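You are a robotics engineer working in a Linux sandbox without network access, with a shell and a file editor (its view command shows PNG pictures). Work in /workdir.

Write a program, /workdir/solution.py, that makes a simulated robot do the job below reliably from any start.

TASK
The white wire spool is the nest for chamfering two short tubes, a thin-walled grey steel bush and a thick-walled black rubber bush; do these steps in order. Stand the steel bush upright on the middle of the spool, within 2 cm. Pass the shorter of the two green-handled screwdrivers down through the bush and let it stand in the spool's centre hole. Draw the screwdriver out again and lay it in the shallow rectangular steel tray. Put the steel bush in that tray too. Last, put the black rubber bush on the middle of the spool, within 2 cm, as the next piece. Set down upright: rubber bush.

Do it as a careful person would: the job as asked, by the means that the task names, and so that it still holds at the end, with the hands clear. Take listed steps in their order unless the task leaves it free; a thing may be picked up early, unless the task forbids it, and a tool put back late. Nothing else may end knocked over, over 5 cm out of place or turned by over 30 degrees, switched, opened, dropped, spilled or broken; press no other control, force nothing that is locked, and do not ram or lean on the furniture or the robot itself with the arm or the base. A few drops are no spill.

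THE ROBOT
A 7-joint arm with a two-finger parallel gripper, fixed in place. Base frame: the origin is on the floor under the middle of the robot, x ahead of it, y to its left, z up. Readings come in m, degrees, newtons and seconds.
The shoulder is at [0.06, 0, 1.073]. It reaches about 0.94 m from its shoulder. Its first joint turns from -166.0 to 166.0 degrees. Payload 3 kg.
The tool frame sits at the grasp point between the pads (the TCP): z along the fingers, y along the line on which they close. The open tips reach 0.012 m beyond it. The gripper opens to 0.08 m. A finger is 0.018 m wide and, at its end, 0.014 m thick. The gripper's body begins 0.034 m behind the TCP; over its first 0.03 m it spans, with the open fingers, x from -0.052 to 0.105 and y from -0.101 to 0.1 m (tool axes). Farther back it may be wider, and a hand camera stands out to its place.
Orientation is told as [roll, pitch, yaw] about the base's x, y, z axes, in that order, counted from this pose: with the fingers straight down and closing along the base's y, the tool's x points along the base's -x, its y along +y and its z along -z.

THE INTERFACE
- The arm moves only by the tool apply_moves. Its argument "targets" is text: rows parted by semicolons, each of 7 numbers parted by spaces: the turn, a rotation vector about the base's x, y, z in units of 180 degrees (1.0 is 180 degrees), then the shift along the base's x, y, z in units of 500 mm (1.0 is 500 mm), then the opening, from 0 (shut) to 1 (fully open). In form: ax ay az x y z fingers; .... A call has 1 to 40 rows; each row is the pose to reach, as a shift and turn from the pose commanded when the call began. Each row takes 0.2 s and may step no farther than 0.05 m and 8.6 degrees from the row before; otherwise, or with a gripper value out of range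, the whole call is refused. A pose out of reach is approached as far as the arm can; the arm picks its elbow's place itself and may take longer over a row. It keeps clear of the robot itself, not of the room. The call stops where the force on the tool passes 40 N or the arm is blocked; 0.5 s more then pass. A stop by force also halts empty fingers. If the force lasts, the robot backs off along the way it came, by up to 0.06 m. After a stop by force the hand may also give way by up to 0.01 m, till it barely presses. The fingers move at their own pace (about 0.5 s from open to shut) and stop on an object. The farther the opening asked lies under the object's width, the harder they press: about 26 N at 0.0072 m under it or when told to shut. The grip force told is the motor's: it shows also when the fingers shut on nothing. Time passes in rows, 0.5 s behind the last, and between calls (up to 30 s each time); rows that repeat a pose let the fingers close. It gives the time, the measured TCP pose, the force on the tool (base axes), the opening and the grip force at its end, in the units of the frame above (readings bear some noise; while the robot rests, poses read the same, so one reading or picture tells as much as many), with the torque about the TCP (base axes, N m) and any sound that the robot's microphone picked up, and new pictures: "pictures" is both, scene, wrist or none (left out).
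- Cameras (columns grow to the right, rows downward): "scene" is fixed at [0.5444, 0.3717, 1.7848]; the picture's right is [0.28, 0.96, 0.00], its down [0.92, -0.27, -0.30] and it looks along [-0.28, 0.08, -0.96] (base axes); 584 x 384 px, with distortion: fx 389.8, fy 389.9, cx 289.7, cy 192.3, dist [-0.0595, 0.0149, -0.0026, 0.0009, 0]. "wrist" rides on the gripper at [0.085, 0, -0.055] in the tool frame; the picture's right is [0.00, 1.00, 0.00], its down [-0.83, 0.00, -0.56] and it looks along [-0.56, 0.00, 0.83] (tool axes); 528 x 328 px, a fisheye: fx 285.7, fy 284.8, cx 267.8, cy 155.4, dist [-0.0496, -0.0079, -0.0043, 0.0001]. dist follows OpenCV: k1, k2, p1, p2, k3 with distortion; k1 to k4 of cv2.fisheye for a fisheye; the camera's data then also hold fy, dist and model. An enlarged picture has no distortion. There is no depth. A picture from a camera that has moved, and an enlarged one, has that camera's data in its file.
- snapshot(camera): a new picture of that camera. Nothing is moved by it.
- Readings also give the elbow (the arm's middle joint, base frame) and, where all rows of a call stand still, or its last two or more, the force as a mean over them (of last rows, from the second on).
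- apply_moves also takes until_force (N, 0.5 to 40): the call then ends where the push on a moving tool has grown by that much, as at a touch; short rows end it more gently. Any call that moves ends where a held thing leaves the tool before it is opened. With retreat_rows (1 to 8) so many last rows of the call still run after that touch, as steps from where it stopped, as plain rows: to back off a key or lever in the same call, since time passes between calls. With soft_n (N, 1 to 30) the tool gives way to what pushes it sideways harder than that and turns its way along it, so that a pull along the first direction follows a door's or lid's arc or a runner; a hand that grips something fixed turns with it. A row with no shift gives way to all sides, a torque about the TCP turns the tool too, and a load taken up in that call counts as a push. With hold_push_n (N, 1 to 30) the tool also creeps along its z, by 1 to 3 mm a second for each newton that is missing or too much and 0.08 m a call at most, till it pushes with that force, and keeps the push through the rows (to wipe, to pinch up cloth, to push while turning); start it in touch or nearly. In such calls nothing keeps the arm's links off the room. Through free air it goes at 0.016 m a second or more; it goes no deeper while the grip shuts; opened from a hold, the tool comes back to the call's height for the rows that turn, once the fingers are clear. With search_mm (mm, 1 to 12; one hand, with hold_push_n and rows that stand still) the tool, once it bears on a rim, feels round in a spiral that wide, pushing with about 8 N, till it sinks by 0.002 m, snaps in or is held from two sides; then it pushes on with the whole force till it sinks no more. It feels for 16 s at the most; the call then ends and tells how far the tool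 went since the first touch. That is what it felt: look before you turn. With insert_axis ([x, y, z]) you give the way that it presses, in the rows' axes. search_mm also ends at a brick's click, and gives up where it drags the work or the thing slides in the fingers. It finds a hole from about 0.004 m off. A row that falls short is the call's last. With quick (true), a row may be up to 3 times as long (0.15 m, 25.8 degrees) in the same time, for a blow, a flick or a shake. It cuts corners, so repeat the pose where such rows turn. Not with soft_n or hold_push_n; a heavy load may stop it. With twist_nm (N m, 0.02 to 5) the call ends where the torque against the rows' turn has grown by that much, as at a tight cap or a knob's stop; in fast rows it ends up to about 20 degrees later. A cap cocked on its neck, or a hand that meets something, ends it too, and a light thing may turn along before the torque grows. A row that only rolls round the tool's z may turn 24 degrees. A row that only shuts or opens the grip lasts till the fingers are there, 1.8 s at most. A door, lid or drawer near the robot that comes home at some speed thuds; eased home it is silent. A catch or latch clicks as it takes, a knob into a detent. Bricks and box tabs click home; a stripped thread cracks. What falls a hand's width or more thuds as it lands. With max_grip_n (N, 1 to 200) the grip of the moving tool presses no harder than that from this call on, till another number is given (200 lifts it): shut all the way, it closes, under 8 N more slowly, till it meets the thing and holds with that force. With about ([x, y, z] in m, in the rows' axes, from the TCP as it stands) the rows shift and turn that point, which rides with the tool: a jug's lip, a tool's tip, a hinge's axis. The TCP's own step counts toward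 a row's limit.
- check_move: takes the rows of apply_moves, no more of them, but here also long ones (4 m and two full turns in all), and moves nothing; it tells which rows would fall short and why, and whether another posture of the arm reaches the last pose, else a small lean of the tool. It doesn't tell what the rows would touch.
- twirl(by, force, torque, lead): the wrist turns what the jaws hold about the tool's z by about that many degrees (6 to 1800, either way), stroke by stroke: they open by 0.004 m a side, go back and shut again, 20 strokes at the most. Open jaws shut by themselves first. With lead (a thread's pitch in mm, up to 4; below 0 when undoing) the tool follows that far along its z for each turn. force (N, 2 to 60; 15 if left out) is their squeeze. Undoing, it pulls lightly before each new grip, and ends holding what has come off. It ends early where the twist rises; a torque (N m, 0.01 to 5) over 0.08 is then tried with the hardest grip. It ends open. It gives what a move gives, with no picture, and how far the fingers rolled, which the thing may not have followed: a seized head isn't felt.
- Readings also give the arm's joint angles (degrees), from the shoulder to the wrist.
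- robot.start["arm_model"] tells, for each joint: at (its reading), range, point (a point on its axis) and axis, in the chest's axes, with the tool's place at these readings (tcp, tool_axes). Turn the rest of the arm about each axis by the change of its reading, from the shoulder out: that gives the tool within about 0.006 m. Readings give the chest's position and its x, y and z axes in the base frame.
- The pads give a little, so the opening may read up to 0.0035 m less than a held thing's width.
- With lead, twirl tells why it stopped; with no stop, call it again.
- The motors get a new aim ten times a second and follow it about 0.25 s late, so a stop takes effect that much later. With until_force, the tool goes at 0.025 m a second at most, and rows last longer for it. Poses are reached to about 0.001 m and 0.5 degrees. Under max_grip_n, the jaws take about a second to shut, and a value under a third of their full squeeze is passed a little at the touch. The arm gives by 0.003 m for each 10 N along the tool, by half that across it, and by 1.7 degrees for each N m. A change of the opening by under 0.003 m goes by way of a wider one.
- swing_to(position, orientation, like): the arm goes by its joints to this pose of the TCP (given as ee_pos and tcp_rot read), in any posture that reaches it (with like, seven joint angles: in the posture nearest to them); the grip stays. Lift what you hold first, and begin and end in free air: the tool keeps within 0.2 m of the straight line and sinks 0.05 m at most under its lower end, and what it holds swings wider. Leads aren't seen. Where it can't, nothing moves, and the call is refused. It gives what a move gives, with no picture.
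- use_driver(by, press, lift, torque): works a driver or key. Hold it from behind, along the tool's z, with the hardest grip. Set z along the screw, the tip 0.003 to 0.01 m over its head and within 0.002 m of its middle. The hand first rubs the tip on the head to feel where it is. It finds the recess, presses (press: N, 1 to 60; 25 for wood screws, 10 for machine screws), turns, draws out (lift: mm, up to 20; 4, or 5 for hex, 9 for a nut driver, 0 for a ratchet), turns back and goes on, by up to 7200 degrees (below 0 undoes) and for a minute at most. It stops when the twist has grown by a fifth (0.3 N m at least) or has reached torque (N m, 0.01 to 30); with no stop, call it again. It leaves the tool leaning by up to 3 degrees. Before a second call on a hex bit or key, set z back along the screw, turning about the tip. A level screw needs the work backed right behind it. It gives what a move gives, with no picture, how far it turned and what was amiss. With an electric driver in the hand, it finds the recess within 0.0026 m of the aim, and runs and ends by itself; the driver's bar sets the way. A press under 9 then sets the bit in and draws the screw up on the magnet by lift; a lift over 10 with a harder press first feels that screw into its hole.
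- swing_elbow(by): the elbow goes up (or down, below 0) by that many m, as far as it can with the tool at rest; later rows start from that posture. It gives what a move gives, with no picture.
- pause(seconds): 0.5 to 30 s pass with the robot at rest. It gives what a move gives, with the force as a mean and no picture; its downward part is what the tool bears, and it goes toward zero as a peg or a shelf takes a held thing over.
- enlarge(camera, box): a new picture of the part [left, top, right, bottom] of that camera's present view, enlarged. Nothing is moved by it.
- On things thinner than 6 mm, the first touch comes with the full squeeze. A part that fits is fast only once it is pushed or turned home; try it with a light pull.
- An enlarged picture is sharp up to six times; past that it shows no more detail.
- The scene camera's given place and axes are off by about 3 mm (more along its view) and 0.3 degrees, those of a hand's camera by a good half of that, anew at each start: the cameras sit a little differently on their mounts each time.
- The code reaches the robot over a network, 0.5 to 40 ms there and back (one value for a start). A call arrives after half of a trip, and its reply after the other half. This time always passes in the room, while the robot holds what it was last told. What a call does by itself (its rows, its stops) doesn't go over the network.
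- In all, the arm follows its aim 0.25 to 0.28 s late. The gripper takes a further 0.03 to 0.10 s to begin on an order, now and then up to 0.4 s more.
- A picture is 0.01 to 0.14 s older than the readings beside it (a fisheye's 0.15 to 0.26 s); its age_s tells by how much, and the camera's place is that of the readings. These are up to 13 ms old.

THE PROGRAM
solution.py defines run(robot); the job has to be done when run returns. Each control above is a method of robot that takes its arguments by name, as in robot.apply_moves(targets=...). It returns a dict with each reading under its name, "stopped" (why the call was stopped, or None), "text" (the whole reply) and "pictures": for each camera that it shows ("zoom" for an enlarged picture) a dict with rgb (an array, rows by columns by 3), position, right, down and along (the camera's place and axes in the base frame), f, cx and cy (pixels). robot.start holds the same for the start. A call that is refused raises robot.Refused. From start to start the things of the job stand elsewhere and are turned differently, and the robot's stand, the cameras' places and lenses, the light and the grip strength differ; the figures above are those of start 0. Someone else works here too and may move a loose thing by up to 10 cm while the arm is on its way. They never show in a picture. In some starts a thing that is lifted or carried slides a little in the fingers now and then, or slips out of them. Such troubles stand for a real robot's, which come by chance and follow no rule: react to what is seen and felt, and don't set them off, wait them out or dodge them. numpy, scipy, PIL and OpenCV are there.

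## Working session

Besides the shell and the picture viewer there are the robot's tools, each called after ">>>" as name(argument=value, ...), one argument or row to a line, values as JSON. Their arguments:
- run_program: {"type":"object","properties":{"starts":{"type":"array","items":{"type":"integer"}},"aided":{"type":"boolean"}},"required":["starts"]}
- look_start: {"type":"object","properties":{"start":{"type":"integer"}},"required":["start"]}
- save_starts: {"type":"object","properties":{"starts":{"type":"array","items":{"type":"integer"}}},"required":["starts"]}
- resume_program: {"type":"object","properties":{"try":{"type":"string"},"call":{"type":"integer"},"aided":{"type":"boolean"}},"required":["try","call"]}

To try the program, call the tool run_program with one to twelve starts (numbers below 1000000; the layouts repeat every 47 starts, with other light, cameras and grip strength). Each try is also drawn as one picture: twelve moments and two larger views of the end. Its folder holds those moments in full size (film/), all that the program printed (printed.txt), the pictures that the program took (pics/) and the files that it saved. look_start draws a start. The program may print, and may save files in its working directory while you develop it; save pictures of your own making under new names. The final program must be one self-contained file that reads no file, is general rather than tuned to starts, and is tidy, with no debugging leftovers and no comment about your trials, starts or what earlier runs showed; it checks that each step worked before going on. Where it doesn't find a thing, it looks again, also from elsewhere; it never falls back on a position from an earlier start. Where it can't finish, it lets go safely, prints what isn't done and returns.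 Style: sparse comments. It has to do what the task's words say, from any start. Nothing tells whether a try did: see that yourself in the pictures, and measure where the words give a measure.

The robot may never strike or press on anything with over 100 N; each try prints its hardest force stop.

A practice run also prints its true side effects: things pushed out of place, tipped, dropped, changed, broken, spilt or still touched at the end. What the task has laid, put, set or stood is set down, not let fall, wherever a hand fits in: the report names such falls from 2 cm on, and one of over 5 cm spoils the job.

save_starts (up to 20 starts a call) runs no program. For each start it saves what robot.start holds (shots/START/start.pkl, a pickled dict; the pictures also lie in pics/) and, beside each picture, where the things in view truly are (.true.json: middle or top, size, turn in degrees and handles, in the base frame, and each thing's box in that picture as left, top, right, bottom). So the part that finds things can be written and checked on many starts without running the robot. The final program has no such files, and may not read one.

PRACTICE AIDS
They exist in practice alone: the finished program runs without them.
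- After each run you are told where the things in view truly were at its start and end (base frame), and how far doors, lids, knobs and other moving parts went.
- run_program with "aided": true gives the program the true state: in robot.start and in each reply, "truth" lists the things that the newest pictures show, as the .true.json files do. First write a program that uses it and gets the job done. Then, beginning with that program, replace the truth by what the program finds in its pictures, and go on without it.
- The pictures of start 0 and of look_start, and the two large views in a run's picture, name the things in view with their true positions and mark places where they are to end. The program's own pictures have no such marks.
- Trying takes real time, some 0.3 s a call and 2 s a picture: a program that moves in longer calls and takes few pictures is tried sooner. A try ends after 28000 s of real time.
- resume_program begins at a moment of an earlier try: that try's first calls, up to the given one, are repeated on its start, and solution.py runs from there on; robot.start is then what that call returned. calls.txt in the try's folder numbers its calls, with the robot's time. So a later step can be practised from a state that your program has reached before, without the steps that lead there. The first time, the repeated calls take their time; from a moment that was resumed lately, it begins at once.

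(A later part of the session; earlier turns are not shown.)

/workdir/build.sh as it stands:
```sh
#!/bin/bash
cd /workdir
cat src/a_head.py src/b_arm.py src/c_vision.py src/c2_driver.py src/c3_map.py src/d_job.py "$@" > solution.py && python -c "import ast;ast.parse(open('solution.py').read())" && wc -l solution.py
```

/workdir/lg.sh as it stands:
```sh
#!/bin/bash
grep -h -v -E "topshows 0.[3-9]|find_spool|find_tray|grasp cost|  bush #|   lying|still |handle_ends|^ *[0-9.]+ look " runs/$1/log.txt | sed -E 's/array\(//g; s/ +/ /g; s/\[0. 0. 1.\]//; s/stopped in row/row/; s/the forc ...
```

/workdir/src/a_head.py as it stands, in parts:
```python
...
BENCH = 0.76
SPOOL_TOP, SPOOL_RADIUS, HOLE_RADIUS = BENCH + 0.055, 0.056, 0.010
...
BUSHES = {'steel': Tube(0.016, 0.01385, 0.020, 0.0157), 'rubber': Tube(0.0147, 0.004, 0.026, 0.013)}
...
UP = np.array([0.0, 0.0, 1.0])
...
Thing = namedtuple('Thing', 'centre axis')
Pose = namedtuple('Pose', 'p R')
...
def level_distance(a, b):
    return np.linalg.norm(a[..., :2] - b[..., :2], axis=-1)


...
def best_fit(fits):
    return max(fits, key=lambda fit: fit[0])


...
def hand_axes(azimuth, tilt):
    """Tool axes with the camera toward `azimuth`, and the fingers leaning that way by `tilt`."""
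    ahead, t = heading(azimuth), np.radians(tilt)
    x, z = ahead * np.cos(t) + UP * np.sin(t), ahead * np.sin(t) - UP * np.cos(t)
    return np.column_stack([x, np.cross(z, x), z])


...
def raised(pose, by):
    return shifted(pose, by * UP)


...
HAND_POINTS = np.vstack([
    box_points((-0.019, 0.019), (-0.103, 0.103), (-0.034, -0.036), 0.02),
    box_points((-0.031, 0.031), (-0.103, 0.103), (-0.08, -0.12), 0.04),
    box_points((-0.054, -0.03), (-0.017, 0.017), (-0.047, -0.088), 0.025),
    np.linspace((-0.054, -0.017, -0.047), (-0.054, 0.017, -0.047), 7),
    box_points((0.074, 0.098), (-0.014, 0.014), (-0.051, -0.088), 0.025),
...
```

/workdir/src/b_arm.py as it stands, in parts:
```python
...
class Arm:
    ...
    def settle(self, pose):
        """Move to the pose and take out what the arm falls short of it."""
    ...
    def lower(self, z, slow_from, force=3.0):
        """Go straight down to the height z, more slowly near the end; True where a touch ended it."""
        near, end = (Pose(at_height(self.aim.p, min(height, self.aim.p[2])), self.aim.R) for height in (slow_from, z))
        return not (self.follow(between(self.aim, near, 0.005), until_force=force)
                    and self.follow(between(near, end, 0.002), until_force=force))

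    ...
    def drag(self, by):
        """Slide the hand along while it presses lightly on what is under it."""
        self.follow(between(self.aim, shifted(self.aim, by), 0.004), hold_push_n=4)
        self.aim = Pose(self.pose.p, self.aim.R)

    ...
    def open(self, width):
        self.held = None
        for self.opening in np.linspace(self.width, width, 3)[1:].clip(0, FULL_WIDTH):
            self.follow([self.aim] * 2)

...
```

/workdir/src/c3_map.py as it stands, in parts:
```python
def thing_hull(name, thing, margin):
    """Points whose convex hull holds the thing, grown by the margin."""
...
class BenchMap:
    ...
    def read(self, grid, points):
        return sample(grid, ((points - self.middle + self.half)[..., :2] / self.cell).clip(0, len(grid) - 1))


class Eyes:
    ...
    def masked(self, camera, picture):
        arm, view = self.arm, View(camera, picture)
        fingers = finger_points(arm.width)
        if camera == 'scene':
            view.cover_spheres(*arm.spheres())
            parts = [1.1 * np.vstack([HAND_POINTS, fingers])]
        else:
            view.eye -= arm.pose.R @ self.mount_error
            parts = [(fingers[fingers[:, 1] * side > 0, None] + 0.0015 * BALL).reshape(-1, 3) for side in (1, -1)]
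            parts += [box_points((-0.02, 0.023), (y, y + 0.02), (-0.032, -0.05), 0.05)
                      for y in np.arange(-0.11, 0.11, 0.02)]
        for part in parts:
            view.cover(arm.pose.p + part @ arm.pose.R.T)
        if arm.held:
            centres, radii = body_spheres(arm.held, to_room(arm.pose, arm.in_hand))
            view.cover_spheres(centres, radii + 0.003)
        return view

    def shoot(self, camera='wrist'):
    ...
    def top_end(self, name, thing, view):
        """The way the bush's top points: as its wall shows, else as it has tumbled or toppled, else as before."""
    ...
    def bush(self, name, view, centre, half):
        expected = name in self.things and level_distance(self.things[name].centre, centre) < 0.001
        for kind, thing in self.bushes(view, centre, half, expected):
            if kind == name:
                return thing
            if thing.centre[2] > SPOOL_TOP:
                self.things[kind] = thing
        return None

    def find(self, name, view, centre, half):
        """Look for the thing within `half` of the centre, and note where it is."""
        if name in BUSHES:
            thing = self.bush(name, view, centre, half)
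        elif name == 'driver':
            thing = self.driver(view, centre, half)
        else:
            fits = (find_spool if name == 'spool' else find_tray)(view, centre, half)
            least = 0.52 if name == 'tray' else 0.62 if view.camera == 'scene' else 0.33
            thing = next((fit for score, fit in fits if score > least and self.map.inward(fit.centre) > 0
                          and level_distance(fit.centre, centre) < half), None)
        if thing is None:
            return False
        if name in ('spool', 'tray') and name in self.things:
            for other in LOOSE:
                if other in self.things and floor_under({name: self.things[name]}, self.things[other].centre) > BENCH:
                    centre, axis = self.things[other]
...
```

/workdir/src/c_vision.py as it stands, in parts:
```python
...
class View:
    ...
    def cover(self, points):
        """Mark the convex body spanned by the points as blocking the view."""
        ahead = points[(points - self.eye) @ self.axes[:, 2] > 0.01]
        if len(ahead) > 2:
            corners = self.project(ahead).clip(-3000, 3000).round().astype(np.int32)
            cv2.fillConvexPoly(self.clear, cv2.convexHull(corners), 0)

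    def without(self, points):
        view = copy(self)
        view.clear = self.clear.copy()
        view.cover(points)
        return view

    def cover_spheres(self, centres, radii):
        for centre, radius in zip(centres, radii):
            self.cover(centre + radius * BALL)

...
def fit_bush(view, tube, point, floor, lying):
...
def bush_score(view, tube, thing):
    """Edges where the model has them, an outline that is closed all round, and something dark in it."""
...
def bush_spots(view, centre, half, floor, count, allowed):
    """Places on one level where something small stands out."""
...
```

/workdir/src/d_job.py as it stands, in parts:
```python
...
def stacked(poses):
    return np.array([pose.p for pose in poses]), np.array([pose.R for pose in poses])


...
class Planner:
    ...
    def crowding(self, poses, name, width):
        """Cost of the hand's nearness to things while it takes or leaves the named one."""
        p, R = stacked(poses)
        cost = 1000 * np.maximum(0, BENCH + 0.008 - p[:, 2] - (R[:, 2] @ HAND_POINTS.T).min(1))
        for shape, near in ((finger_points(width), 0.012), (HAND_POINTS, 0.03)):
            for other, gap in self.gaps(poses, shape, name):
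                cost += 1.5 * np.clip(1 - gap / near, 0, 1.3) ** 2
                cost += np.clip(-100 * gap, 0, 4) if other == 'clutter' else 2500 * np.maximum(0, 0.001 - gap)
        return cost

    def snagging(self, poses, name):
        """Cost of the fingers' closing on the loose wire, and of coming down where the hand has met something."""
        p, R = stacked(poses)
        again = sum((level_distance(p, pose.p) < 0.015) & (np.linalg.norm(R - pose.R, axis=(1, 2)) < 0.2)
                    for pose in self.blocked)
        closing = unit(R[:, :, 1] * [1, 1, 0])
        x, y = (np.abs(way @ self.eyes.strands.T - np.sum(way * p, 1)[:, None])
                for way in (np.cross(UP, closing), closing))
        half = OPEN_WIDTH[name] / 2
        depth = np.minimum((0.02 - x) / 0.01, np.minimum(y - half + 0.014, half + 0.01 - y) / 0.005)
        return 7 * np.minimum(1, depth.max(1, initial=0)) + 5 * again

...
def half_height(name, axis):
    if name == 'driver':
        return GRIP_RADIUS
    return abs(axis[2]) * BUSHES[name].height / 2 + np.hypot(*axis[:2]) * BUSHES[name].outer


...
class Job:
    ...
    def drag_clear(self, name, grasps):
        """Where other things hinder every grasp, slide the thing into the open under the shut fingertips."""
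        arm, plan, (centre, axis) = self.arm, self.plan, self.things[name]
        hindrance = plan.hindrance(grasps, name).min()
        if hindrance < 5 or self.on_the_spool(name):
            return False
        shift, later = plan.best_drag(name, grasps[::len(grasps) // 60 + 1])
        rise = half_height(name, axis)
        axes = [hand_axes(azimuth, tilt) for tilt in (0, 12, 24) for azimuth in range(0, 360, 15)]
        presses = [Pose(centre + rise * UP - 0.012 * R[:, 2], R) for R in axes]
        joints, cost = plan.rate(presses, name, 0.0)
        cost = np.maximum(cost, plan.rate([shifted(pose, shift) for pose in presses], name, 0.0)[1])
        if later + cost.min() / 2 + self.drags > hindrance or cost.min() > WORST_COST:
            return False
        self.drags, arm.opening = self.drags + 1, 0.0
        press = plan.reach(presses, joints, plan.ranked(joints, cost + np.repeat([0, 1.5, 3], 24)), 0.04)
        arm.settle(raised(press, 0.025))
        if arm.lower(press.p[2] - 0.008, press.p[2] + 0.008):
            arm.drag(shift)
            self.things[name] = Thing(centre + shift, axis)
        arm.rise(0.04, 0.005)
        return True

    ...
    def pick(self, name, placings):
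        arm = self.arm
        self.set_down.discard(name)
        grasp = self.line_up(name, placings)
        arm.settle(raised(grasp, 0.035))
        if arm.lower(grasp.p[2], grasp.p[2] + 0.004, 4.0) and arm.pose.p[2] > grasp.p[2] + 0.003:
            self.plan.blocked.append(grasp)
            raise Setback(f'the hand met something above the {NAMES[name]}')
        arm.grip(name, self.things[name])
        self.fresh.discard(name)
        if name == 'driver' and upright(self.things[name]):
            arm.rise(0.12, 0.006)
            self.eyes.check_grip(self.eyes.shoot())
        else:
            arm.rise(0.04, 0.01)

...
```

```bash
cd /workdir && python - <<'E'
p='src/c3_map.py'; s=open(p).read()
old='''                self.things[kind] = thing
        return None

    def find('''
new='''                self.things[kind] = thing
        return self.bush_by_spool(name, view, centre, half) if 'spool' in self.things else None

    def bush_by_spool(self, name, view, centre, half):
        """The bush where it lies so near the spool that part of its outline is lost against the winding."""
        spool, tube = self.things['spool'], BUSHES[name]
        view = view.without(thing_hull('spool', spool, 0.0))

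        def allowed(points):
            apart = [level_distance(points, thing.centre) > (SPOOL_RADIUS if other == 'spool' else 0.025)
                     for other, thing in self.things.items() if other != name]
            return np.all(apart, 0) & (level_distance(points, centre) < half)

        spots = bush_spots(view, spool.centre, SPOOL_RADIUS + 0.025, BENCH, 2, allowed)
        fits = [fit_bush(view, tube, point, BENCH, lying) for _, point, _ in spots for lying in (False, True)]
        score, thing = best_fit([(0.0, None)] + [(bush_score(view, tube, fit), fit) for fit in fits])
        return Thing(thing.centre, self.top_end(name, thing, view)) if score > 0.33 else None

    def find('''
assert old in s
open(p,'w').write(s.replace(old,new))
E
./build.sh src/t_log.py; grep -n -E ' 2(4[5-9]|5[0-9])\.[0-9]' runs/025_start34/calls.txt | head -20; head -5 runs/025_start34/calls.txt
```

```text
1949 solution.py
204:204 245.3 s apply_moves
205:205 246.8 s apply_moves
206:206 248.6 s apply_moves
207:207 248.8 s check_move
208:208 251.0 s apply_moves
209:209 252.8 s apply_moves
210:210 253.9 s apply_moves
211:211 255.1 s apply_moves
212:212 255.3 s check_move
213:213 256.6 s apply_moves
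214:214 256.7 s snapshot
215:215 256.8 s enlarge
216:216 257.1 s enlarge
217:217 257.5 s enlarge
218:218 257.8 s enlarge
219:219 258.2 s enlarge
220:220 258.6 s enlarge
221:221 259.0 s enlarge
222:222 259.4 s check_move
1 3.2 s enlarge
2 3.5 s enlarge
3 4.0 s check_move
4 8.1 s apply_moves
5 8.2 s snapshot
```

>>> resume_program(
  try="025_start34",
  call=213,
  aided=true,
)

```text
start 34: the program ran to its end; ended at 1254 s after 840 calls; force stops 1, the hardest at 40 N; side effects: spare bushes tipped; spare bushes was dropped, not set down; hard rubber bush was let fall 8 cm into its place; picture: runs/027_start34/film.png
truly, at the start (base frame, m): steel bush middle [0.351, 0.59, 0.77], turned 18.0 degrees; winding wire spool middle [0.214, 0.573, 0.787], turned -49.0 degrees; short screwdriver middle [0.263, 0.798, 0.77], turned 30.0 degrees; parts tray top [0.575, 0.596, 0.764], turned -126.0 degrees; hard rubber bush middle [0.678, 0.329, 0.773], turned 163.0 degrees
truly, at the end (base frame, m): steel bush middle [0.526, 0.587, 0.774], turned 87.0 degrees; winding wire spool middle [0.216, 0.573, 0.787], turned -47.0 degrees; short screwdriver middle [0.578, 0.595, 0.774], turned 54.0 degrees; parts tray top [0.575, 0.596, 0.764], turned -126.0 degrees; hard rubber bush middle [0.285, 0.544, 0.773], turned 99.0 degrees; winding wire middle [0.111, 0.59, 0.76]; parts tray middle [0.575, 0.596, 0.772], turned -126.0 degrees
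truly, parts that move: tare key slides from 0 (shut) to 2 (open) mm: -0 at the start, -0 to -0 on the way, -0 at the end; combination pliers handle turns from 0 (shut) to 32 (open) degrees: 0 at the start, 0 to 0 on the way, 0 at the end
the rubber bush could not be got at; trying again
no hand pose is both in reach and clear; trying again
no hand pose is both in reach and clear; trying again
no hand pose is both in reach and clear; trying again
no hand pose is both in reach and clear; trying again
the arm was stopped on its way; trying again
no hand pose is both in reach and clear; trying again
no hand pose is both in reach and clear; trying again
no hand pose is both in reach and clear; trying again
no hand pose is both in reach and clear; trying again
Giving up: no hand pose is both in reach and clear.
Not done: stand the rubber bush on the spool.
```

```bash
cd /workdir && ./lg.sh 027_start34 | awk '/pick rubber/{f=1} f' | head -120
```

```text
 501.5 pick rubber on_spool (425s)
 507.0 find rubber #99 False 
 515.0 find rubber #107 False 
 521.6 find rubber #117 True [0.273 0.586 0.773] [-0.99 -0.14 -0. ] [-1.9 -0.3 -2. ] tilt 98 [0.753, 0.796]
 521.6 best_drag ([0.03, 0. , 0. ]), np.float64(1.0066924038217053)) hindrance 15.4
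 536.8 STOP row 2: force [0.2732, 0.5856, 0.8269] [-1.9, -2.5, 6.3] 0.0002
 536.8 lower True 35.2 mm above end
 539.0 DRAG [0.03 0. 0. ] [0.304 0.585 0.819]
 552.1 find rubber #122 True [0.277 0.587 0.773] [-0.99 -0.12 -0. ] [ 0.3 -0.1 -2. ] tilt 98 [0.753, 0.796]
 552.1 wire #122 60
 556.0 best_drag ([0.03, 0. , 0. ]), np.float64(0.9374773736043407)) hindrance 5.9
 565.9 STOP row 2: force [0.2779, 0.5871, 0.8067] [1.1, 0.4, 0.1] 0.0004
 565.9 lower True 15.0 mm above end
 568.0 DRAG [0.03 0. 0. ] [0.308 0.587 0.797]
 572.8 find rubber #128 True [0.277 0.587 0.773] [-1. -0.07 -0. ] [ 0.5 -0.1 -2. ] tilt 98 [0.753, 0.796]
 572.8 wire #128 40
 576.4 wire #129 35
 576.4 best_drag ([0.03, 0. , 0. ]), np.float64(0.7290258949672004)) hindrance 16.3
 584.7 STOP row 4: force [0.2772, 0.5869, 0.8093] [0.5, -0.1, 0.7] 0.0
 584.7 lower True 17.6 mm above end
 586.8 DRAG [0.03 0. 0. ] [0.307 0.587 0.797]
 592.5 find rubber #135 True [0.277 0.587 0.773] [-0.99 -0.1 -0. ] [ 1.1 -0.3 -2. ] tilt 98 [0.753, 0.796]
 592.5 best_drag ([0.03, 0. , 0. ]), np.float64(0.8681138530566768)) hindrance 7.7
 601.8 STOP row 3: force [0.2763, 0.5865, 0.8201] [0.3, 0.3, 0.0] 0.0001
 601.8 lower True 28.4 mm above end
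 604.0 DRAG [0.03 0. 0. ] [0.308 0.586 0.808]
 608.8 find rubber #140 True [0.277 0.587 0.773] [-1. -0.05 -0. ] [ 0.9 -0.1 -2. ] tilt 98 [0.753, 0.796]
 608.8 wire #140 30
 612.7 best_drag ([0.03, 0. , 0. ]), np.float64(0.6593438249647972)) hindrance 12.3
 624.1 STOP row 2: force [0.2764, 0.5873, 0.8267] [-1.1, -1.8, 1.5] 0.0001
 624.1 lower True 35.0 mm above end
 626.2 DRAG [0.03 0. 0. ] [0.306 0.587 0.816]
 631.8 find rubber #147 True [0.277 0.587 0.773] [-1. -0.09 -0. ] [ 1.1 -0.1 -2. ] tilt 98 [0.753, 0.796]
 631.8 best_drag ([0.03, 0. , 0. ]), np.float64(0.7986229709790118)) hindrance 9.1
 646.6 STOP row 6: force [0.2776, 0.5877, 0.8011] [0.5, 0.4, 0.2] 0.0001
 646.6 lower True 9.4 mm above end
 648.8 DRAG [0.03 0. 0. ] [0.308 0.588 0.796]
 654.5 find rubber #153 True [0.277 0.587 0.773] [-1. -0.09 -0. ] [ 1.1 -0.1 -1. ] tilt 98 [0.753, 0.796]
 654.5 best_drag ([0.03, 0. , 0. ]), np.float64(0.7986229709790118)) hindrance 9.1
 668.5 STOP row 6: force [0.2778, 0.5877, 0.801] [-0.5, -0.5, 0.2] 0.0002
 668.5 lower True 9.3 mm above end
 670.6 DRAG [0.03 0. 0. ] [0.308 0.587 0.798]
 676.3 find rubber #159 True [0.277 0.586 0.773] [-0.99 -0.1 -0. ] [ 0.9 -0.5 -1. ] tilt 98 [0.753, 0.796]
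 676.3 best_drag ([0.03, 0. , 0. ]), np.float64(0.8681138530566768)) hindrance 8.1
 692.6 find rubber #160 False 
 692.6 recover the rubber bush could not be got at (753s)
 699.1 find spool #161 True [0.214 0.573 0.815] [0.2 0.2] tilt 0 [0.76, 0.815]
 699.1 pick rubber on_spool (761s)
 705.1 find rubber #169 False 
 711.7 find rubber #177 True [0.274 0.587 0.773] [-1. -0.03 -0. ] [-2. 0.2 -1. ] tilt 98 [0.753, 0.796]
 711.7 wire #177 165
 718.1 wire #178 280
 718.1 best_drag ([0.03, 0. , 0. ]), np.float64(0.5895979868053506)) hindrance 31.2
 718.1 recover no hand pose is both in reach and clear (806s)
 725.4 find spool #179 True [0.213 0.573 0.815] [-0.6 0.2] tilt 0 [0.76, 0.815]
 725.4 pick rubber on_spool (814s)
 733.8 topshows -0.07
 733.8 find rubber #187 False 
 740.7 topshows 0.09
 740.7 find rubber #195 True [0.274 0.587 0.773] [-1. -0.05 -0. ] [-1.8 -0.2 -1. ] tilt 98 [0.753, 0.796]
 740.7 wire #195 110
 746.6 wire #196 260
 746.6 best_drag ([0.03, 0. , 0. ]), np.float64(0.6593438249647972)) hindrance 27.3
 758.6 STOP row 2: force [0.2738, 0.5873, 0.8272] [-0.2, -0.4, 1.2] 0.0001
 758.6 lower True 35.5 mm above end
 760.7 DRAG [0.03 0. 0. ] [0.304 0.587 0.817]
 773.9 find rubber #202 True [0.277 0.587 0.773] [-0.99 -0.1 -0. ] [ 0.2 -0.4 -1. ] tilt 98 [0.753, 0.796]
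 773.9 wire #202 45
 778.5 wire #203 270
 778.5 best_drag ([0.03, 0. , 0. ]), np.float64(0.8681138530566768)) hindrance 15.4
 786.5 STOP row 3: force [0.2774, 0.586, 0.8192] [-0.1, 0.1, -0.2] 0.0
 786.5 lower True 27.5 mm above end
 788.7 DRAG [0.03 0. 0. ] [0.307 0.586 0.806]
 793.4 find rubber #208 True [0.277 0.587 0.773] [-0.99 -0.12 -0. ] [ 0.4 0.2 -1. ] tilt 98 [0.753, 0.796]
 793.4 wire #208 35
 797.4 wire #209 225
 797.4 best_drag ([0.03, 0. , 0. ]), np.float64(0.9374773736043407)) hindrance 13.5
 805.7 STOP row 4: force [0.2772, 0.5874, 0.8074] [0.7, 0.1, 0.4] 0.0001
 805.7 lower True 15.7 mm above end
 807.8 DRAG [0.03 0. 0. ] [0.307 0.588 0.796]
 812.7 find rubber #214 True [0.277 0.587 0.773] [-1. -0.07 -0. ] [-0. 0.2 -1. ] tilt 98 [0.753, 0.796]
 812.7 wire #214 25
 816.6 best_drag ([0.03, 0. , 0. ]), np.float64(0.7290258949672004)) hindrance 12.1
 816.6 recover no hand pose is both in reach and clear (973s)
 822.8 find spool #216 True [0.213 0.573 0.815] [-1.1 -0.1] tilt 0 [0.76, 0.815]
 822.8 pick rubber on_spool (980s)
 837.2 find rubber #224 False 
 843.8 find rubber #232 True [0.274 0.588 0.773] [-1. -0.03 -0. ] [-2.7 0.9 -1. ] tilt 98 [0.753, 0.796]
 843.8 wire #232 130
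 849.8 wire #233 290
 849.8 best_drag ([0.03, 0. , 0. ]), np.float64(0.5895979868053506)) hindrance 27.7
 862.4 STOP row 2: force [0.2732, 0.5885, 0.8273] [-1.0, -1.5, 2.3] 0.0
 862.4 lower True 35.6 mm above end
 864.6 DRAG [0.03 0. 0. ] [0.302 0.588 0.818]
 877.8 find rubber #239 True [0.278 0.588 0.773] [-1. -0.09 -0. ] [ 0.1 -0.7 -1. ] tilt 98 [0.753, 0.795]
 877.8 wire #239 55
 882.0 wire #240 20
 882.0 best_drag ([0.03, 0. , 0. ]), np.float64(0.7986229709790118)) hindrance 14.1
 893.9 STOP row 7: force [0.2783, 0.5885, 0.801] [0.4, -0.9, 0.5] 0.0
 893.9 lower True 9.3 mm above end
 896.1 DRAG [0.03 0. 0. ] [0.308 0.588 0.8 ]
 901.7 find rubber #246 True [0.278 0.588 0.773] [-1. -0.05 -0. ] [ 0.3 0.5 -1. ] tilt 98 [0.753, 0.796]
 901.7 wire #246 45
 905.9 wire #247 20
 905.9 best_drag ([0.03, 0. , 0. ]), np.float64(0.6593438249647972)) hindrance 16.1
 916.3 STOP row 6: force [0.2786, 0.5893, 0.801] [1.0, -1.4, -0.8] 0.0
 916.3 lower True 9.3 mm above end
 918.5 DRAG [0.03 0. 0. ] [0.308 0.588 0.795]
 924.0 find rubber #253 True [0.278 0.588 0.773] [-1. -0.05 -0. ] [ 0.5 0.5 -1. ] tilt 98 [0.753, 0.796]
 924.0 best_drag ([0.03, 0. , 0. ]), np.float64(0.6593438249647972)) hindrance 8.6
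 924.0 recover no hand pose is both in reach and clear (1168s)
 932.3 find spool #254 True [0.214 0.574 0.815] [-0.8 -0.3] tilt 0 [0.76, 0.815]
 932.3 pick rubber on_spool (1177s)
 946.6 find rubber #262 False 
 953.3 find rubber #270 True [0.275 0.588 0.773] [-1. -0.03 -0. ] [-2.6 -0.1 -1. ] tilt 98 [0.753, 0.796]
 953.3 wire #270 150
 959.3 wire #271 315
 959.3 best_drag ([0.03, 0. , 0. ]), np.float64(0.5895979868053506)) hindrance 27.8
 971.7 STOP row 2: force [0.2759, 0.5879, 0.8272] [0.3, -1.7, 2.3] 0.0
 971.7 lower True 35.5 mm above end
```

View /workdir/runs/027_start34/film.png

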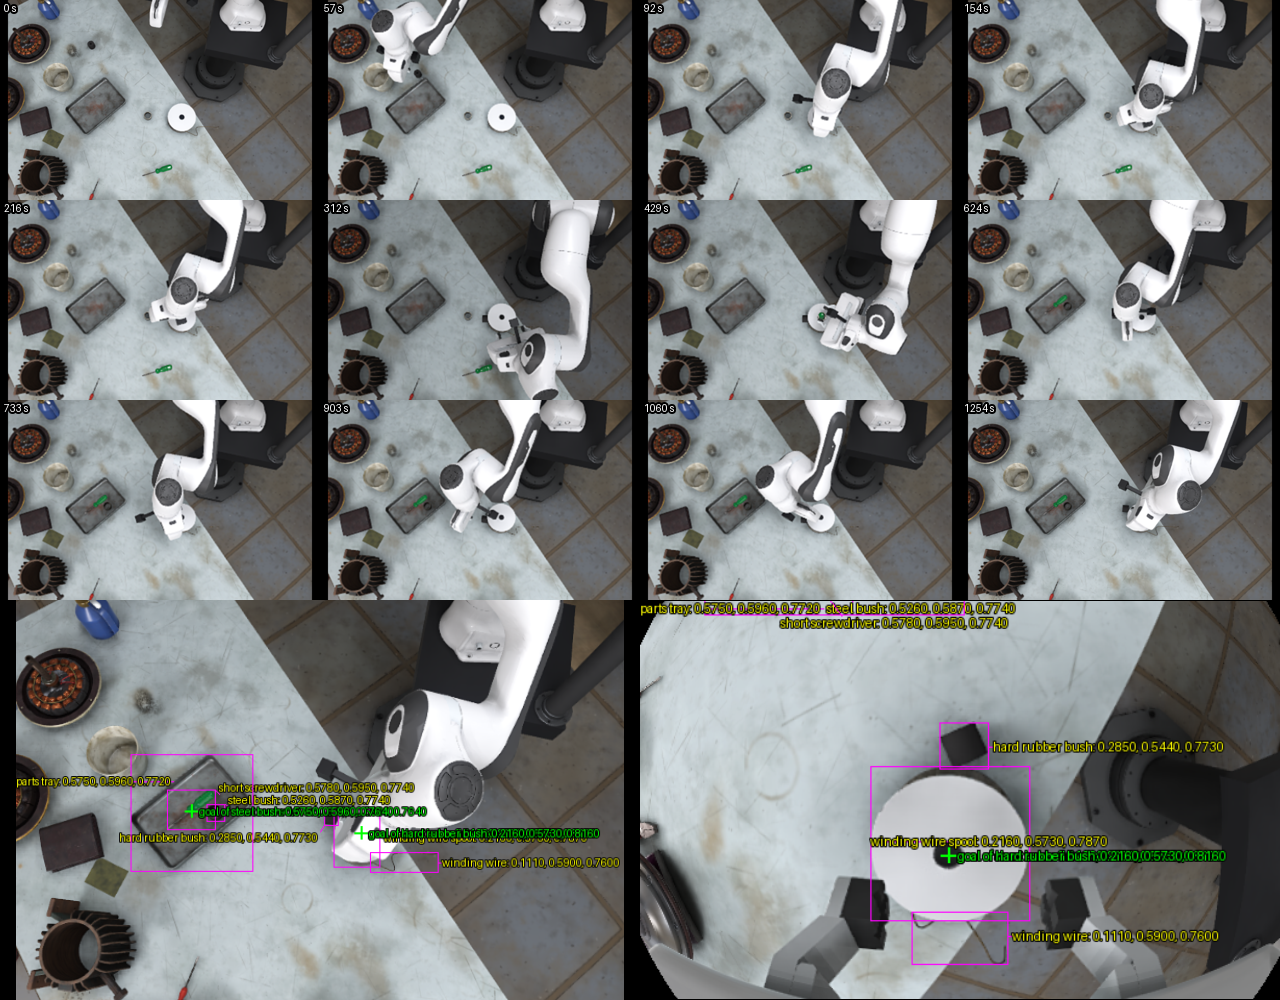

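```bash
cd /workdir && ./lg.sh 027_start34 | grep -n -B12 -A10 'stopped on its way (' | cut -c1-200; ./lg.sh 027_start34 | tail -32
```

```text
205-1033.8 lower True 35.4 mm above end
206-1035.9 DRAG [0.03 0. 0. ] [0.306 0.589 0.817]
207-1049.2 find rubber #301 True [0.28 0.589 0.773] [-0.99 -0.12 -0. ] [ 0.1 -0.5 -1. ] tilt 98 [0.753, 0.795]
208-1049.2 wire #301 40
209-1066.7 find rubber #303 False 
210-1072.2 find rubber #311 False 
211-1078.4 topshows 0.14
212-1078.4 find rubber #319 True [0.277 0.589 0.773] [-1. -0.05 -0. ] [-2.5 -0.5 -1. ] tilt 98 [0.753, 0.795]
213-1078.4 wire #319 155
214-1083.5 wire #320 310
215-1083.5 best_drag ([0.03, 0. , 0. ]), np.float64(0.6593438249647972)) hindrance 21.9
216-1091.3 STOP row 3: the force on the tool passed its [0.2783, 0.5901, 0.8272] [0.0, -0.5, 0.4] 0.0
217:1091.3 recover the arm was stopped on its way (1442s)
218-1095.7 find spool #321 True [0.218 0.575 0.815] [ 0.6 -0.1] tilt 0 [0.76, 0.815]
219-1095.7 pick rubber on_spool (1447s)
220-1100.9 find rubber #329 False 
221-1107.3 find rubber #337 True [0.277 0.59 0.773] [-1. -0.05 -0. ] [-2.8 -0.1 -1. ] tilt 98 [0.753, 0.795]
222-1107.3 wire #337 100
223-1112.8 wire #338 205
224-1112.8 best_drag ([0.03, 0. , 0. ]), np.float64(0.6593438249647972)) hindrance 31.0
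225-1112.8 recover no hand pose is both in reach and clear (1486s)
226-1119.8 find spool #339 True [0.217 0.575 0.815] [-0.4 -0.5] tilt 0 [0.76, 0.815]
227-1119.8 pick rubber on_spool (1493s)
1248.8 wire #402 115
1248.8 best_drag ([0.03, 0. , 0. ]), np.float64(1.0757378601400656)) hindrance 11.5
1248.8 Traceback (most recent call last):
 File "solution.py", line 1831, in work
 self.advance(steps[0])
 ~~~~~~~~~~~~^^^^^^^^^^
 File "solution.py", line 1793, in advance
 self.pick(step.name, step.placings)
 ~~~~~~~~~^^^^^^^^^^^^^^^^^^^^^^^^^^
 File "solution.py", line 1892, in g
 r=f(*a,**k)
 File "solution.py", line 1671, in pick
 grasp = self.line_up(name, placings)
 File "solution.py", line 1657, in line_up
 grasp = plan.reach(poses, joints, plan.ranked(joints, cost), 0.05)
 ~~~~~~~~~~~^^^^^^^^^^^^^^
 File "solution.py", line 1275, in ranked
 raise Setback('no hand pose is both in reach and clear')
<run_path>.Setback: no hand pose is both in reach and clear

The above exception was the direct cause of the following exception:

Traceback (most recent call last):
 File "solution.py", line 1942, in work
 try: _work(s)
 ~~~~~^^^
 File "solution.py", line 1840, in work
 raise Lost(error) from error
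<run_path>.Lost: no hand pose is both in reach and clear

1248.8 leave (1724s)
1254.2 end (1729s)
```

```bash
cd /workdir && python - <<'E'
p='src/d_job.py'; s=open(p).read()
def rep(a,b):
    global s
    assert s.count(a)==1,a
    s=s.replace(a,b)
rep('''        """Cost of the hand's nearness to things while it takes or leaves the named one."""
        p, R = stacked(poses)
        cost = 1000 * np.maximum(0, BENCH + 0.008 - p[:, 2] - (R[:, 2] @ HAND_POINTS.T).min(1))
''','''        """Cost of the hand's nearness to things, seen or felt before, while it takes or leaves the named one."""
        p, R = stacked(poses)
        cost = 1000 * np.maximum(0, BENCH + 0.008 - p[:, 2] - (R[:, 2] @ HAND_POINTS.T).min(1))
        for pose in self.blocked:
            cost += 5 * ((level_distance(p, pose.p) < 0.015) & (np.linalg.norm(R - pose.R, axis=(1, 2)) < 0.2))
''')
rep('''        """Cost of the fingers' closing on the loose wire, and of coming down where the hand has met something."""
        p, R = stacked(poses)
        again = sum((level_distance(p, pose.p) < 0.015) & (np.linalg.norm(R - pose.R, axis=(1, 2)) < 0.2)
                    for pose in self.blocked)
''','''        """Cost of the fingers' closing on the loose wire."""
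        p, R = stacked(poses)
''')
rep("depth.max(1, initial=0)) + 5 * again","depth.max(1, initial=0))")
rep('''        rise = half_height(name, axis)
        axes = [hand_axes(azimuth, tilt) for tilt in (0, 12, 24) for azimuth in range(0, 360, 15)]
        presses = [Pose(centre + rise * UP - 0.012 * R[:, 2], R) for R in axes]
''','''        top = centre + half_height(name, axis) * UP
        axes = [(hand_axes(azimuth, tilt), back) for tilt, back in ((0, 0), (0, 0.007), (12, 0), (24, 0))
                for azimuth in range(0, 360, 15)]
        presses = [Pose(top - R @ [back, 0, 0.012], R) for R, back in axes]
''')
rep('''cost + np.repeat([0, 1.5, 3], 24)), 0.04)
        arm.settle(raised(press, 0.025))
        if arm.lower(press.p[2] - 0.008, press.p[2] + 0.008):
            arm.drag(shift)
            self.things[name] = Thing(centre + shift, axis)
''','''cost + np.repeat([0, 1, 1.5, 3], 24)), 0.04)
        arm.settle(raised(press, 0.04))
        if arm.lower(press.p[2] - 0.008, press.p[2] + 0.008) and arm.pose.p[2] < press.p[2] + 0.009:
            arm.drag(shift)
            self.things[name] = Thing(centre + shift, axis)
        else:
            plan.blocked.append(press)
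''')
rep("arm.settle(raised(grasp, 0.035))","arm.settle(raised(grasp, 0.05))")
open(p,'w').write(s)
p='src/c3_map.py'; s=open(p).read()
rep('''        view.cover_spheres(centres, radii + 0.003)
        self.strands =''','''        view.cover_spheres(centres, radii + 0.003)
        view.cover(thing_hull('spool', self.things['spool'], 0.002))
        self.strands =''')
open(p,'w').write(s)
E
./build.sh src/t_log.py; grep -h -A1 'STOP' runs/0*/log.txt | grep -B0 -A0 'lower True' | head -0; for f in runs/0*/log.txt; do grep -H -B1 DRAG $f | grep 'lower' ; done | grep -v 027_ | cut -c1-120; awk '$2>=495 && $2<=503' runs/027_start34/calls.txt
```

```text
1953 solution.py
runs/011_start30/log.txt-  87.6   lower True 7.7 mm above end
runs/011_start30/log.txt- 159.7   lower True 9.4 mm above end
runs/011_start6/log.txt-  39.3   lower True 9.6 mm above end
runs/011_start6/log.txt-  61.8   lower True 8.2 mm above end
runs/011_start6/log.txt-  82.9   lower True 8.2 mm above end
runs/012_start11/log.txt-  85.6   lower True 7.8 mm above end
runs/012_start25/log.txt-  84.4   lower True 7.8 mm above end
runs/012_start45/log.txt-  82.7   lower True 7.9 mm above end
runs/012_start6/log.txt-  38.9   lower True 9.3 mm above end
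runs/012_start6/log.txt-  62.7   lower True 8.2 mm above end
runs/018_start34/log.txt- 329.2   lower True 6.0 mm above end
runs/018_start34/log.txt- 356.9   lower True 6.2 mm above end
runs/018_start35/log.txt-  73.8   lower True 7.7 mm above end
runs/021_start288/log.txt-  43.4   lower True 9.7 mm above end
runs/021_start288/log.txt-  65.9   lower True 9.8 mm above end
runs/021_start288/log.txt-  89.8   lower True 8.2 mm above end
runs/026_start285/log.txt-1297.1   lower True 6.4 mm above end
runs/026_start285/log.txt-1322.0   lower True 6.3 mm above end
runs/026_start285/log.txt-1352.2   lower True 6.3 mm above end
runs/026_start285/log.txt-1381.0   lower True 6.3 mm above end
runs/026_start285/log.txt-1405.5   lower True 6.3 mm above end
runs/026_start285/log.txt-1464.5   lower True 6.3 mm above end
runs/026_start313/log.txt-1640.4   lower True 10.8 mm above end
418 495.7 s apply_moves
419 496.9 s apply_moves
420 498.1 s apply_moves
421 500.0 s apply_moves
422 500.2 s check_move
423 501.5 s apply_moves
424 501.6 s snapshot
425 501.7 s enlarge
```

```bash
cd /workdir && ./lg.sh 026_start285 | awk '$1>1255 && $1<1520' | cut -c1-150 | head -70
```

```text
1255.5 find rubber #290 False 
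1267.0 find rubber #297 False 
1273.8 find rubber #299 True [ 0.691 -0.037 0.773] [-0.03 1. 0. ] [-0.3 -0.7 0. ] tilt 90 [0.76, 0.786]
1273.8 pick rubber on_spool (2219s)
1285.3 find rubber #301 True [ 0.692 -0.037 0.773] [-0.05 1. 0. ] [ 0.7 -0.5 0. ] tilt 90 [0.76, 0.786]
1285.3 best_drag ([-0.045, 0.078, 0. ]), np.float64(3.1921817814149476)) hindrance 12.7
1297.1 STOP row 8: force [0.6916, -0.0364, 0.7981] [0.6, -0.1, 0.2] 0.0
1297.1 lower True 6.4 mm above end
1302.2 DRAG [-0.045 0.078 0. ] [0.646 0.042 0.78 ]
1307.5 find rubber #304 True [ 0.69 -0.03 0.773] [-0.09 1. 0. ] [0.3 0.2 0. ] tilt 90 [0.76, 0.786]
1310.2 find rubber #306 True [ 0.691 -0.03 0.773] [-0.09 1. 0. ] [0.7 0. 0. ] tilt 90 [0.76, 0.786]
1310.2 best_drag ([ 0.005, -0.03 , 0. ]), np.float64(2.6399120798062827)) hindrance 9.7
1322.0 STOP row 7: force [0.6903, -0.0303, 0.798] [-1.0, -0.5, 0.2] 0.0
1322.0 lower True 6.3 mm above end
1324.2 DRAG [ 0.005 -0.03 0. ] [ 0.696 -0.059 0.8 ]
1336.7 find rubber #308 True [ 0.694 -0.042 0.773] [-0.12 0.99 0. ] [ 0.1 -1.1 0. ] tilt 90 [0.76, 0.786]
1336.7 wire #308 150
1338.9 wire #309 170
1338.9 best_drag ([ 0.005, -0.03 , 0. ]), np.float64(2.674351711838079)) hindrance 12.9
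1352.2 STOP row 7: force [0.6937, -0.0421, 0.798] [-0.1, 0.4, 0.7] 0.0
1352.2 lower True 6.3 mm above end
1354.3 DRAG [ 0.005 -0.03 0. ] [ 0.7 -0.072 0.802]
1363.7 find rubber #312 True [ 0.695 -0.047 0.773] [-0.16 0.99 0. ] [ 0.1 -1.1 0. ] tilt 90 [0.76, 0.786]
1363.7 wire #312 175
1366.4 wire #313 115
1366.4 best_drag ([-0.045, 0.078, 0. ]), np.float64(2.9402765089437124)) hindrance 13.0
1381.0 STOP row 8: force [0.6948, -0.0469, 0.798] [-0.2, -0.4, -0.6] 0.0
1381.0 lower True 6.3 mm above end
1386.2 DRAG [-0.045 0.078 0. ] [0.65 0.031 0.779]
1392.3 find rubber #316 True [ 0.692 -0.035 0.773] [-0.17 0.98 0. ] [0.3 0.7 0. ] tilt 90 [0.76, 0.786]
1394.9 find rubber #318 True [ 0.693 -0.036 0.773] [-0.17 0.98 0. ] [ 0.5 -0.1 0. ] tilt 90 [0.76, 0.786]
1394.9 best_drag ([ 0.005, -0.03 , 0. ]), np.float64(1.822672375617869)) hindrance 7.2
1405.5 STOP row 8: force [0.6944, -0.0364, 0.798] [-0.3, 0.5, 0.7] 0.0002
1405.5 lower True 6.3 mm above end
1407.7 DRAG [ 0.005 -0.03 0. ] [ 0.699 -0.066 0.799]
1412.8 find rubber #321 True [ 0.693 -0.041 0.773] [-0.19 0.98 0. ] [ 0.3 -0.7 0. ] tilt 90 [0.76, 0.786]
1412.8 wire #321 60
1421.3 wire #322 20
1421.3 best_drag ([ 0.005, -0.03 , 0. ]), np.float64(1.7907203928321025)) hindrance 18.2
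1438.7 STOP row 8: force [0.6932, -0.0406, 0.798] [-0.3, 0.6, 0.2] 0.0002
1438.7 lower True 6.3 mm above end
1440.5 STOP row 7: the force on the tool passed its [0.6958, -0.06, 0.798] [-0.3, 0.3, 0.3] 0.0002
1440.5 DRAG [ 0.005 -0.03 0. ] [ 0.696 -0.06 0.798]
1447.5 find rubber #325 True [ 0.695 -0.05 0.773] [-0.19 0.98 0. ] [-0. -1. 0.] tilt 90 [0.76, 0.786]
1447.5 wire #325 150
1450.2 wire #326 120
1450.2 best_drag ([ 0.005, -0.03 , 0. ]), np.float64(2.7425110863450017)) hindrance 9.9
1464.5 STOP row 8: force [0.6952, -0.0505, 0.798] [-0.6, -0.7, 0.3] 0.0
1464.5 lower True 6.3 mm above end
1466.7 DRAG [ 0.005 -0.03 0. ] [ 0.7 -0.079 0.8 ]
1480.0 topshows 0.02
1480.0 find rubber #329 True [ 0.698 -0.062 0.773] [-0.21 0.98 0. ] [-0.2 -1.4 0. ] tilt 90 [0.76, 0.786]
1480.0 wire #329 190
1482.1 wire #330 155
1482.1 best_drag ([-0.069, 0.058, 0. ]), np.float64(3.8717987532743083)) hindrance 6.4
1489.9 find rubber #331 True [ 0.698 -0.061 0.773] [-0.19 0.98 0. ] [-0.4 0.2 0. ] tilt 90 [0.76, 0.786]
1496.3 lower False -1.1 mm above end
1497.8 grip 0.0294 [ 1.193 -0. 1.758] [ 0.905 0. -0.426]
1499.5 put on_spool spool (2552s)
1507.2 inhand rubber #332 w 0.0294 [ 1.193 -0. 1.758] ang -25.2 toolerr ([-0.207, -0.162, -0.437]), 'tilt', 179, [0.864, 0.891])
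1507.2 find spool #332 False 
1509.4 find spool #333 True [0.447 0.022 0.815] [-0.9 -0.5] tilt 1 [0.759, 0.817]
1511.6 inhand rubber #334 w 0.0294 [ 1.193 -0. 1.758] ang -25.2 toolerr ([-0.452, 0.239, 0.446]), 'tilt', 179, [0.864, 0.89])
1511.6 find spool #334 False 
1517.9 STOP row 10: force [0.4487, 0.0242, 0.8292] [-0.5, -0.4, 1.0] 0.0294
1517.9 lower True 13.5 mm above end
1517.9 let_go (2589s)
```

>>> resume_program(
  try="025_start34",
  call=213,
  aided=true,
)

```text
start 34: the program ran to its end; ended at 876 s after 569 calls; force stops 0; side effects: spare bushes tipped; picture: runs/028_start34/film.png
truly, at the start (base frame, m): steel bush middle [0.351, 0.59, 0.77], turned 18.0 degrees; winding wire spool middle [0.214, 0.573, 0.787], turned -49.0 degrees; short screwdriver middle [0.263, 0.798, 0.77], turned 30.0 degrees; parts tray top [0.575, 0.596, 0.764], turned -126.0 degrees; hard rubber bush middle [0.678, 0.329, 0.773], turned 163.0 degrees
truly, at the end (base frame, m): steel bush middle [0.585, 0.538, 0.774], turned 154.0 degrees; winding wire spool middle [0.213, 0.573, 0.787], turned -48.0 degrees; short screwdriver middle [0.58, 0.591, 0.774], turned 29.0 degrees; parts tray top [0.575, 0.596, 0.764], turned -126.0 degrees; hard rubber bush middle [0.214, 0.575, 0.828], turned 12.0 degrees; parts tray middle [0.575, 0.596, 0.772], turned -126.0 degrees; plastic tub middle [0.75, 0.523, 0.803], turned 135.0 degrees; slot insulating paper middle [0.716, 0.769, 0.76], its own corners [[0.758, 0.791, 0.76], [0.685, 0.806, 0.76], [0.673, 0.748, 0.76], [0.746, 0.732, 0.76]], 100% lying open; leather wallet middle [0.806, 0.718, 0.774], turned 121.0 degrees; finned motor housing middle [0.691, 0.924, 0.827], turned 135.0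 degrees
truly, parts that move: tare key slides from 0 (shut) to 2 (open) mm: -0 at the start, -0 to -0 on the way, -0 at the end; combination pliers handle turns from 0 (shut) to 32 (open) degrees: 0 at the start, 0 to 0 on the way, 0 at the end
the steel bush slipped out of the fingers; trying again
the steel bush slipped out of the fingers; trying again
the steel bush slipped out of the fingers; trying again
the steel bush slipped out of the fingers; trying again
the steel bush slipped out of the fingers; trying again
```

```bash
cd /workdir && ./lg.sh 028_start34 | awk '/pick rubber/{f=1} f' | cut -c1-150 | head -60; ./lg.sh 028_start34 | grep -E 'recover|pick|search'
```

```text
 724.1 pick rubber on_spool (790s)
 727.4 find rubber #158 False 
 735.0 find rubber #166 False 
 741.4 find rubber #176 False 
 741.4 search ['rubber'] (843s)
 749.3 survey ['rubber'] missing ['rubber'] [('rubber', [-0.6, -3.5, -2. ]))]
 760.6 survey ['rubber'] missing ['rubber'] [('rubber', [-0.6, -3.5, -2. ]))]
 777.2 topshows 0.03
 777.2 topshows 0.02
 777.2 find rubber #213 False 
 782.8 find rubber #221 True [0.276 0.586 0.773] [0.96 0.29 0. ] [ 1.4 -1.3 -2. ] tilt 98 [0.753, 0.796]
 791.7 find rubber #229 True [0.273 0.585 0.773] [0.97 0.24 0. ] [-2. -1.5 -2. ] tilt 98 [0.753, 0.796]
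 791.7 best_drag ([0.028, 0.01 , 0. ]), np.float64(0.8681138530566765)) hindrance 13.7
 815.6 STOP row 6: force [0.2799, 0.5875, 0.8006] [-0.1, 0.2, 0.4] 0.0
 815.6 lower True 8.9 mm above end
 817.7 DRAG [0.028 0.01 0. ] [0.308 0.597 0.801]
 831.3 find rubber #231 True [0.298 0.591 0.773]  [-1. -0.7 0. ] tilt 180 [0.76, 0.786]
 835.5 find rubber #232 True [0.299 0.592 0.773]  [-0.2 -0.3 0. ] tilt 180 [0.76, 0.786]
 840.5 lower False -0.5 mm above end
 842.0 grip 0.0296 [1.324 0. 5.34 ] [-0.257 0. -0.966]
 843.8 put on_spool spool (1002s)
 847.1 inhand rubber #233 w 0.0296 [1.324 0. 5.34 ] ang -104.9 toolerr ([ 0.342, 0.071, -0.091]), 'tilt', 179, [0.865, 0.891])
 847.1 find spool #233 True [0.214 0.574 0.815] [0.6 0.6] tilt 0 [0.76, 0.815]
 852.5 STOP row 9: force [0.2148, 0.5747, 0.8334] [0.4, 0.1, 0.8] 0.0296
 852.5 lower True 11.9 mm above end
 852.5 let_go (1017s)
 861.6 find spool #234 True [0.212 0.573 0.815] [-0.9 0.4] tilt 0 [0.76, 0.815]
 861.6 find rubber #235 True [0.214 0.575 0.828]  [-0. -0.1 0. ] tilt 180 [0.815, 0.841]
 866.4 find tray #236 True [0.573 0.598 0.785] [0.59 0.81 0. ] [-1.7 1.5] tilt 0 [0.76, 0.785]
 868.9 find driver #237 True [0.545 0.572 0.774] [0.88 0.48 0. ] [-1. -0.6 0. ] tilt 45 [0.76, 0.788]
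 870.8 find steel #239 True [0.585 0.538 0.774]  [-0.4 -0. 0. ] tilt 0 [0.764, 0.784]
 870.8 leave (1045s)
 875.8 end (1050s)
 0.0 search ['rubber'] (24s)
 325.5 pick steel on_spool (163s)
 341.7 recover the steel bush slipped out of the fingers (188s)
 352.1 pick steel on_spool (205s)
 389.1 pick driver in_hole (267s)
 436.9 pick driver in_tray (344s)
 478.4 pick steel in_tray (405s)
 498.6 recover the steel bush slipped out of the fingers (435s)
 512.4 pick steel in_tray (453s)
 533.4 recover the steel bush slipped out of the fingers (481s)
 546.5 pick steel in_tray (500s)
 585.8 pick steel in_tray (567s)
 620.7 pick steel in_tray (624s)
 640.1 recover the steel bush slipped out of the fingers (654s)
 651.9 pick steel in_tray (675s)
 670.5 recover the steel bush slipped out of the fingers (701s)
 680.4 pick steel in_tray (718s)
 724.1 pick rubber on_spool (790s)
 741.4 search ['rubber'] (843s)
```

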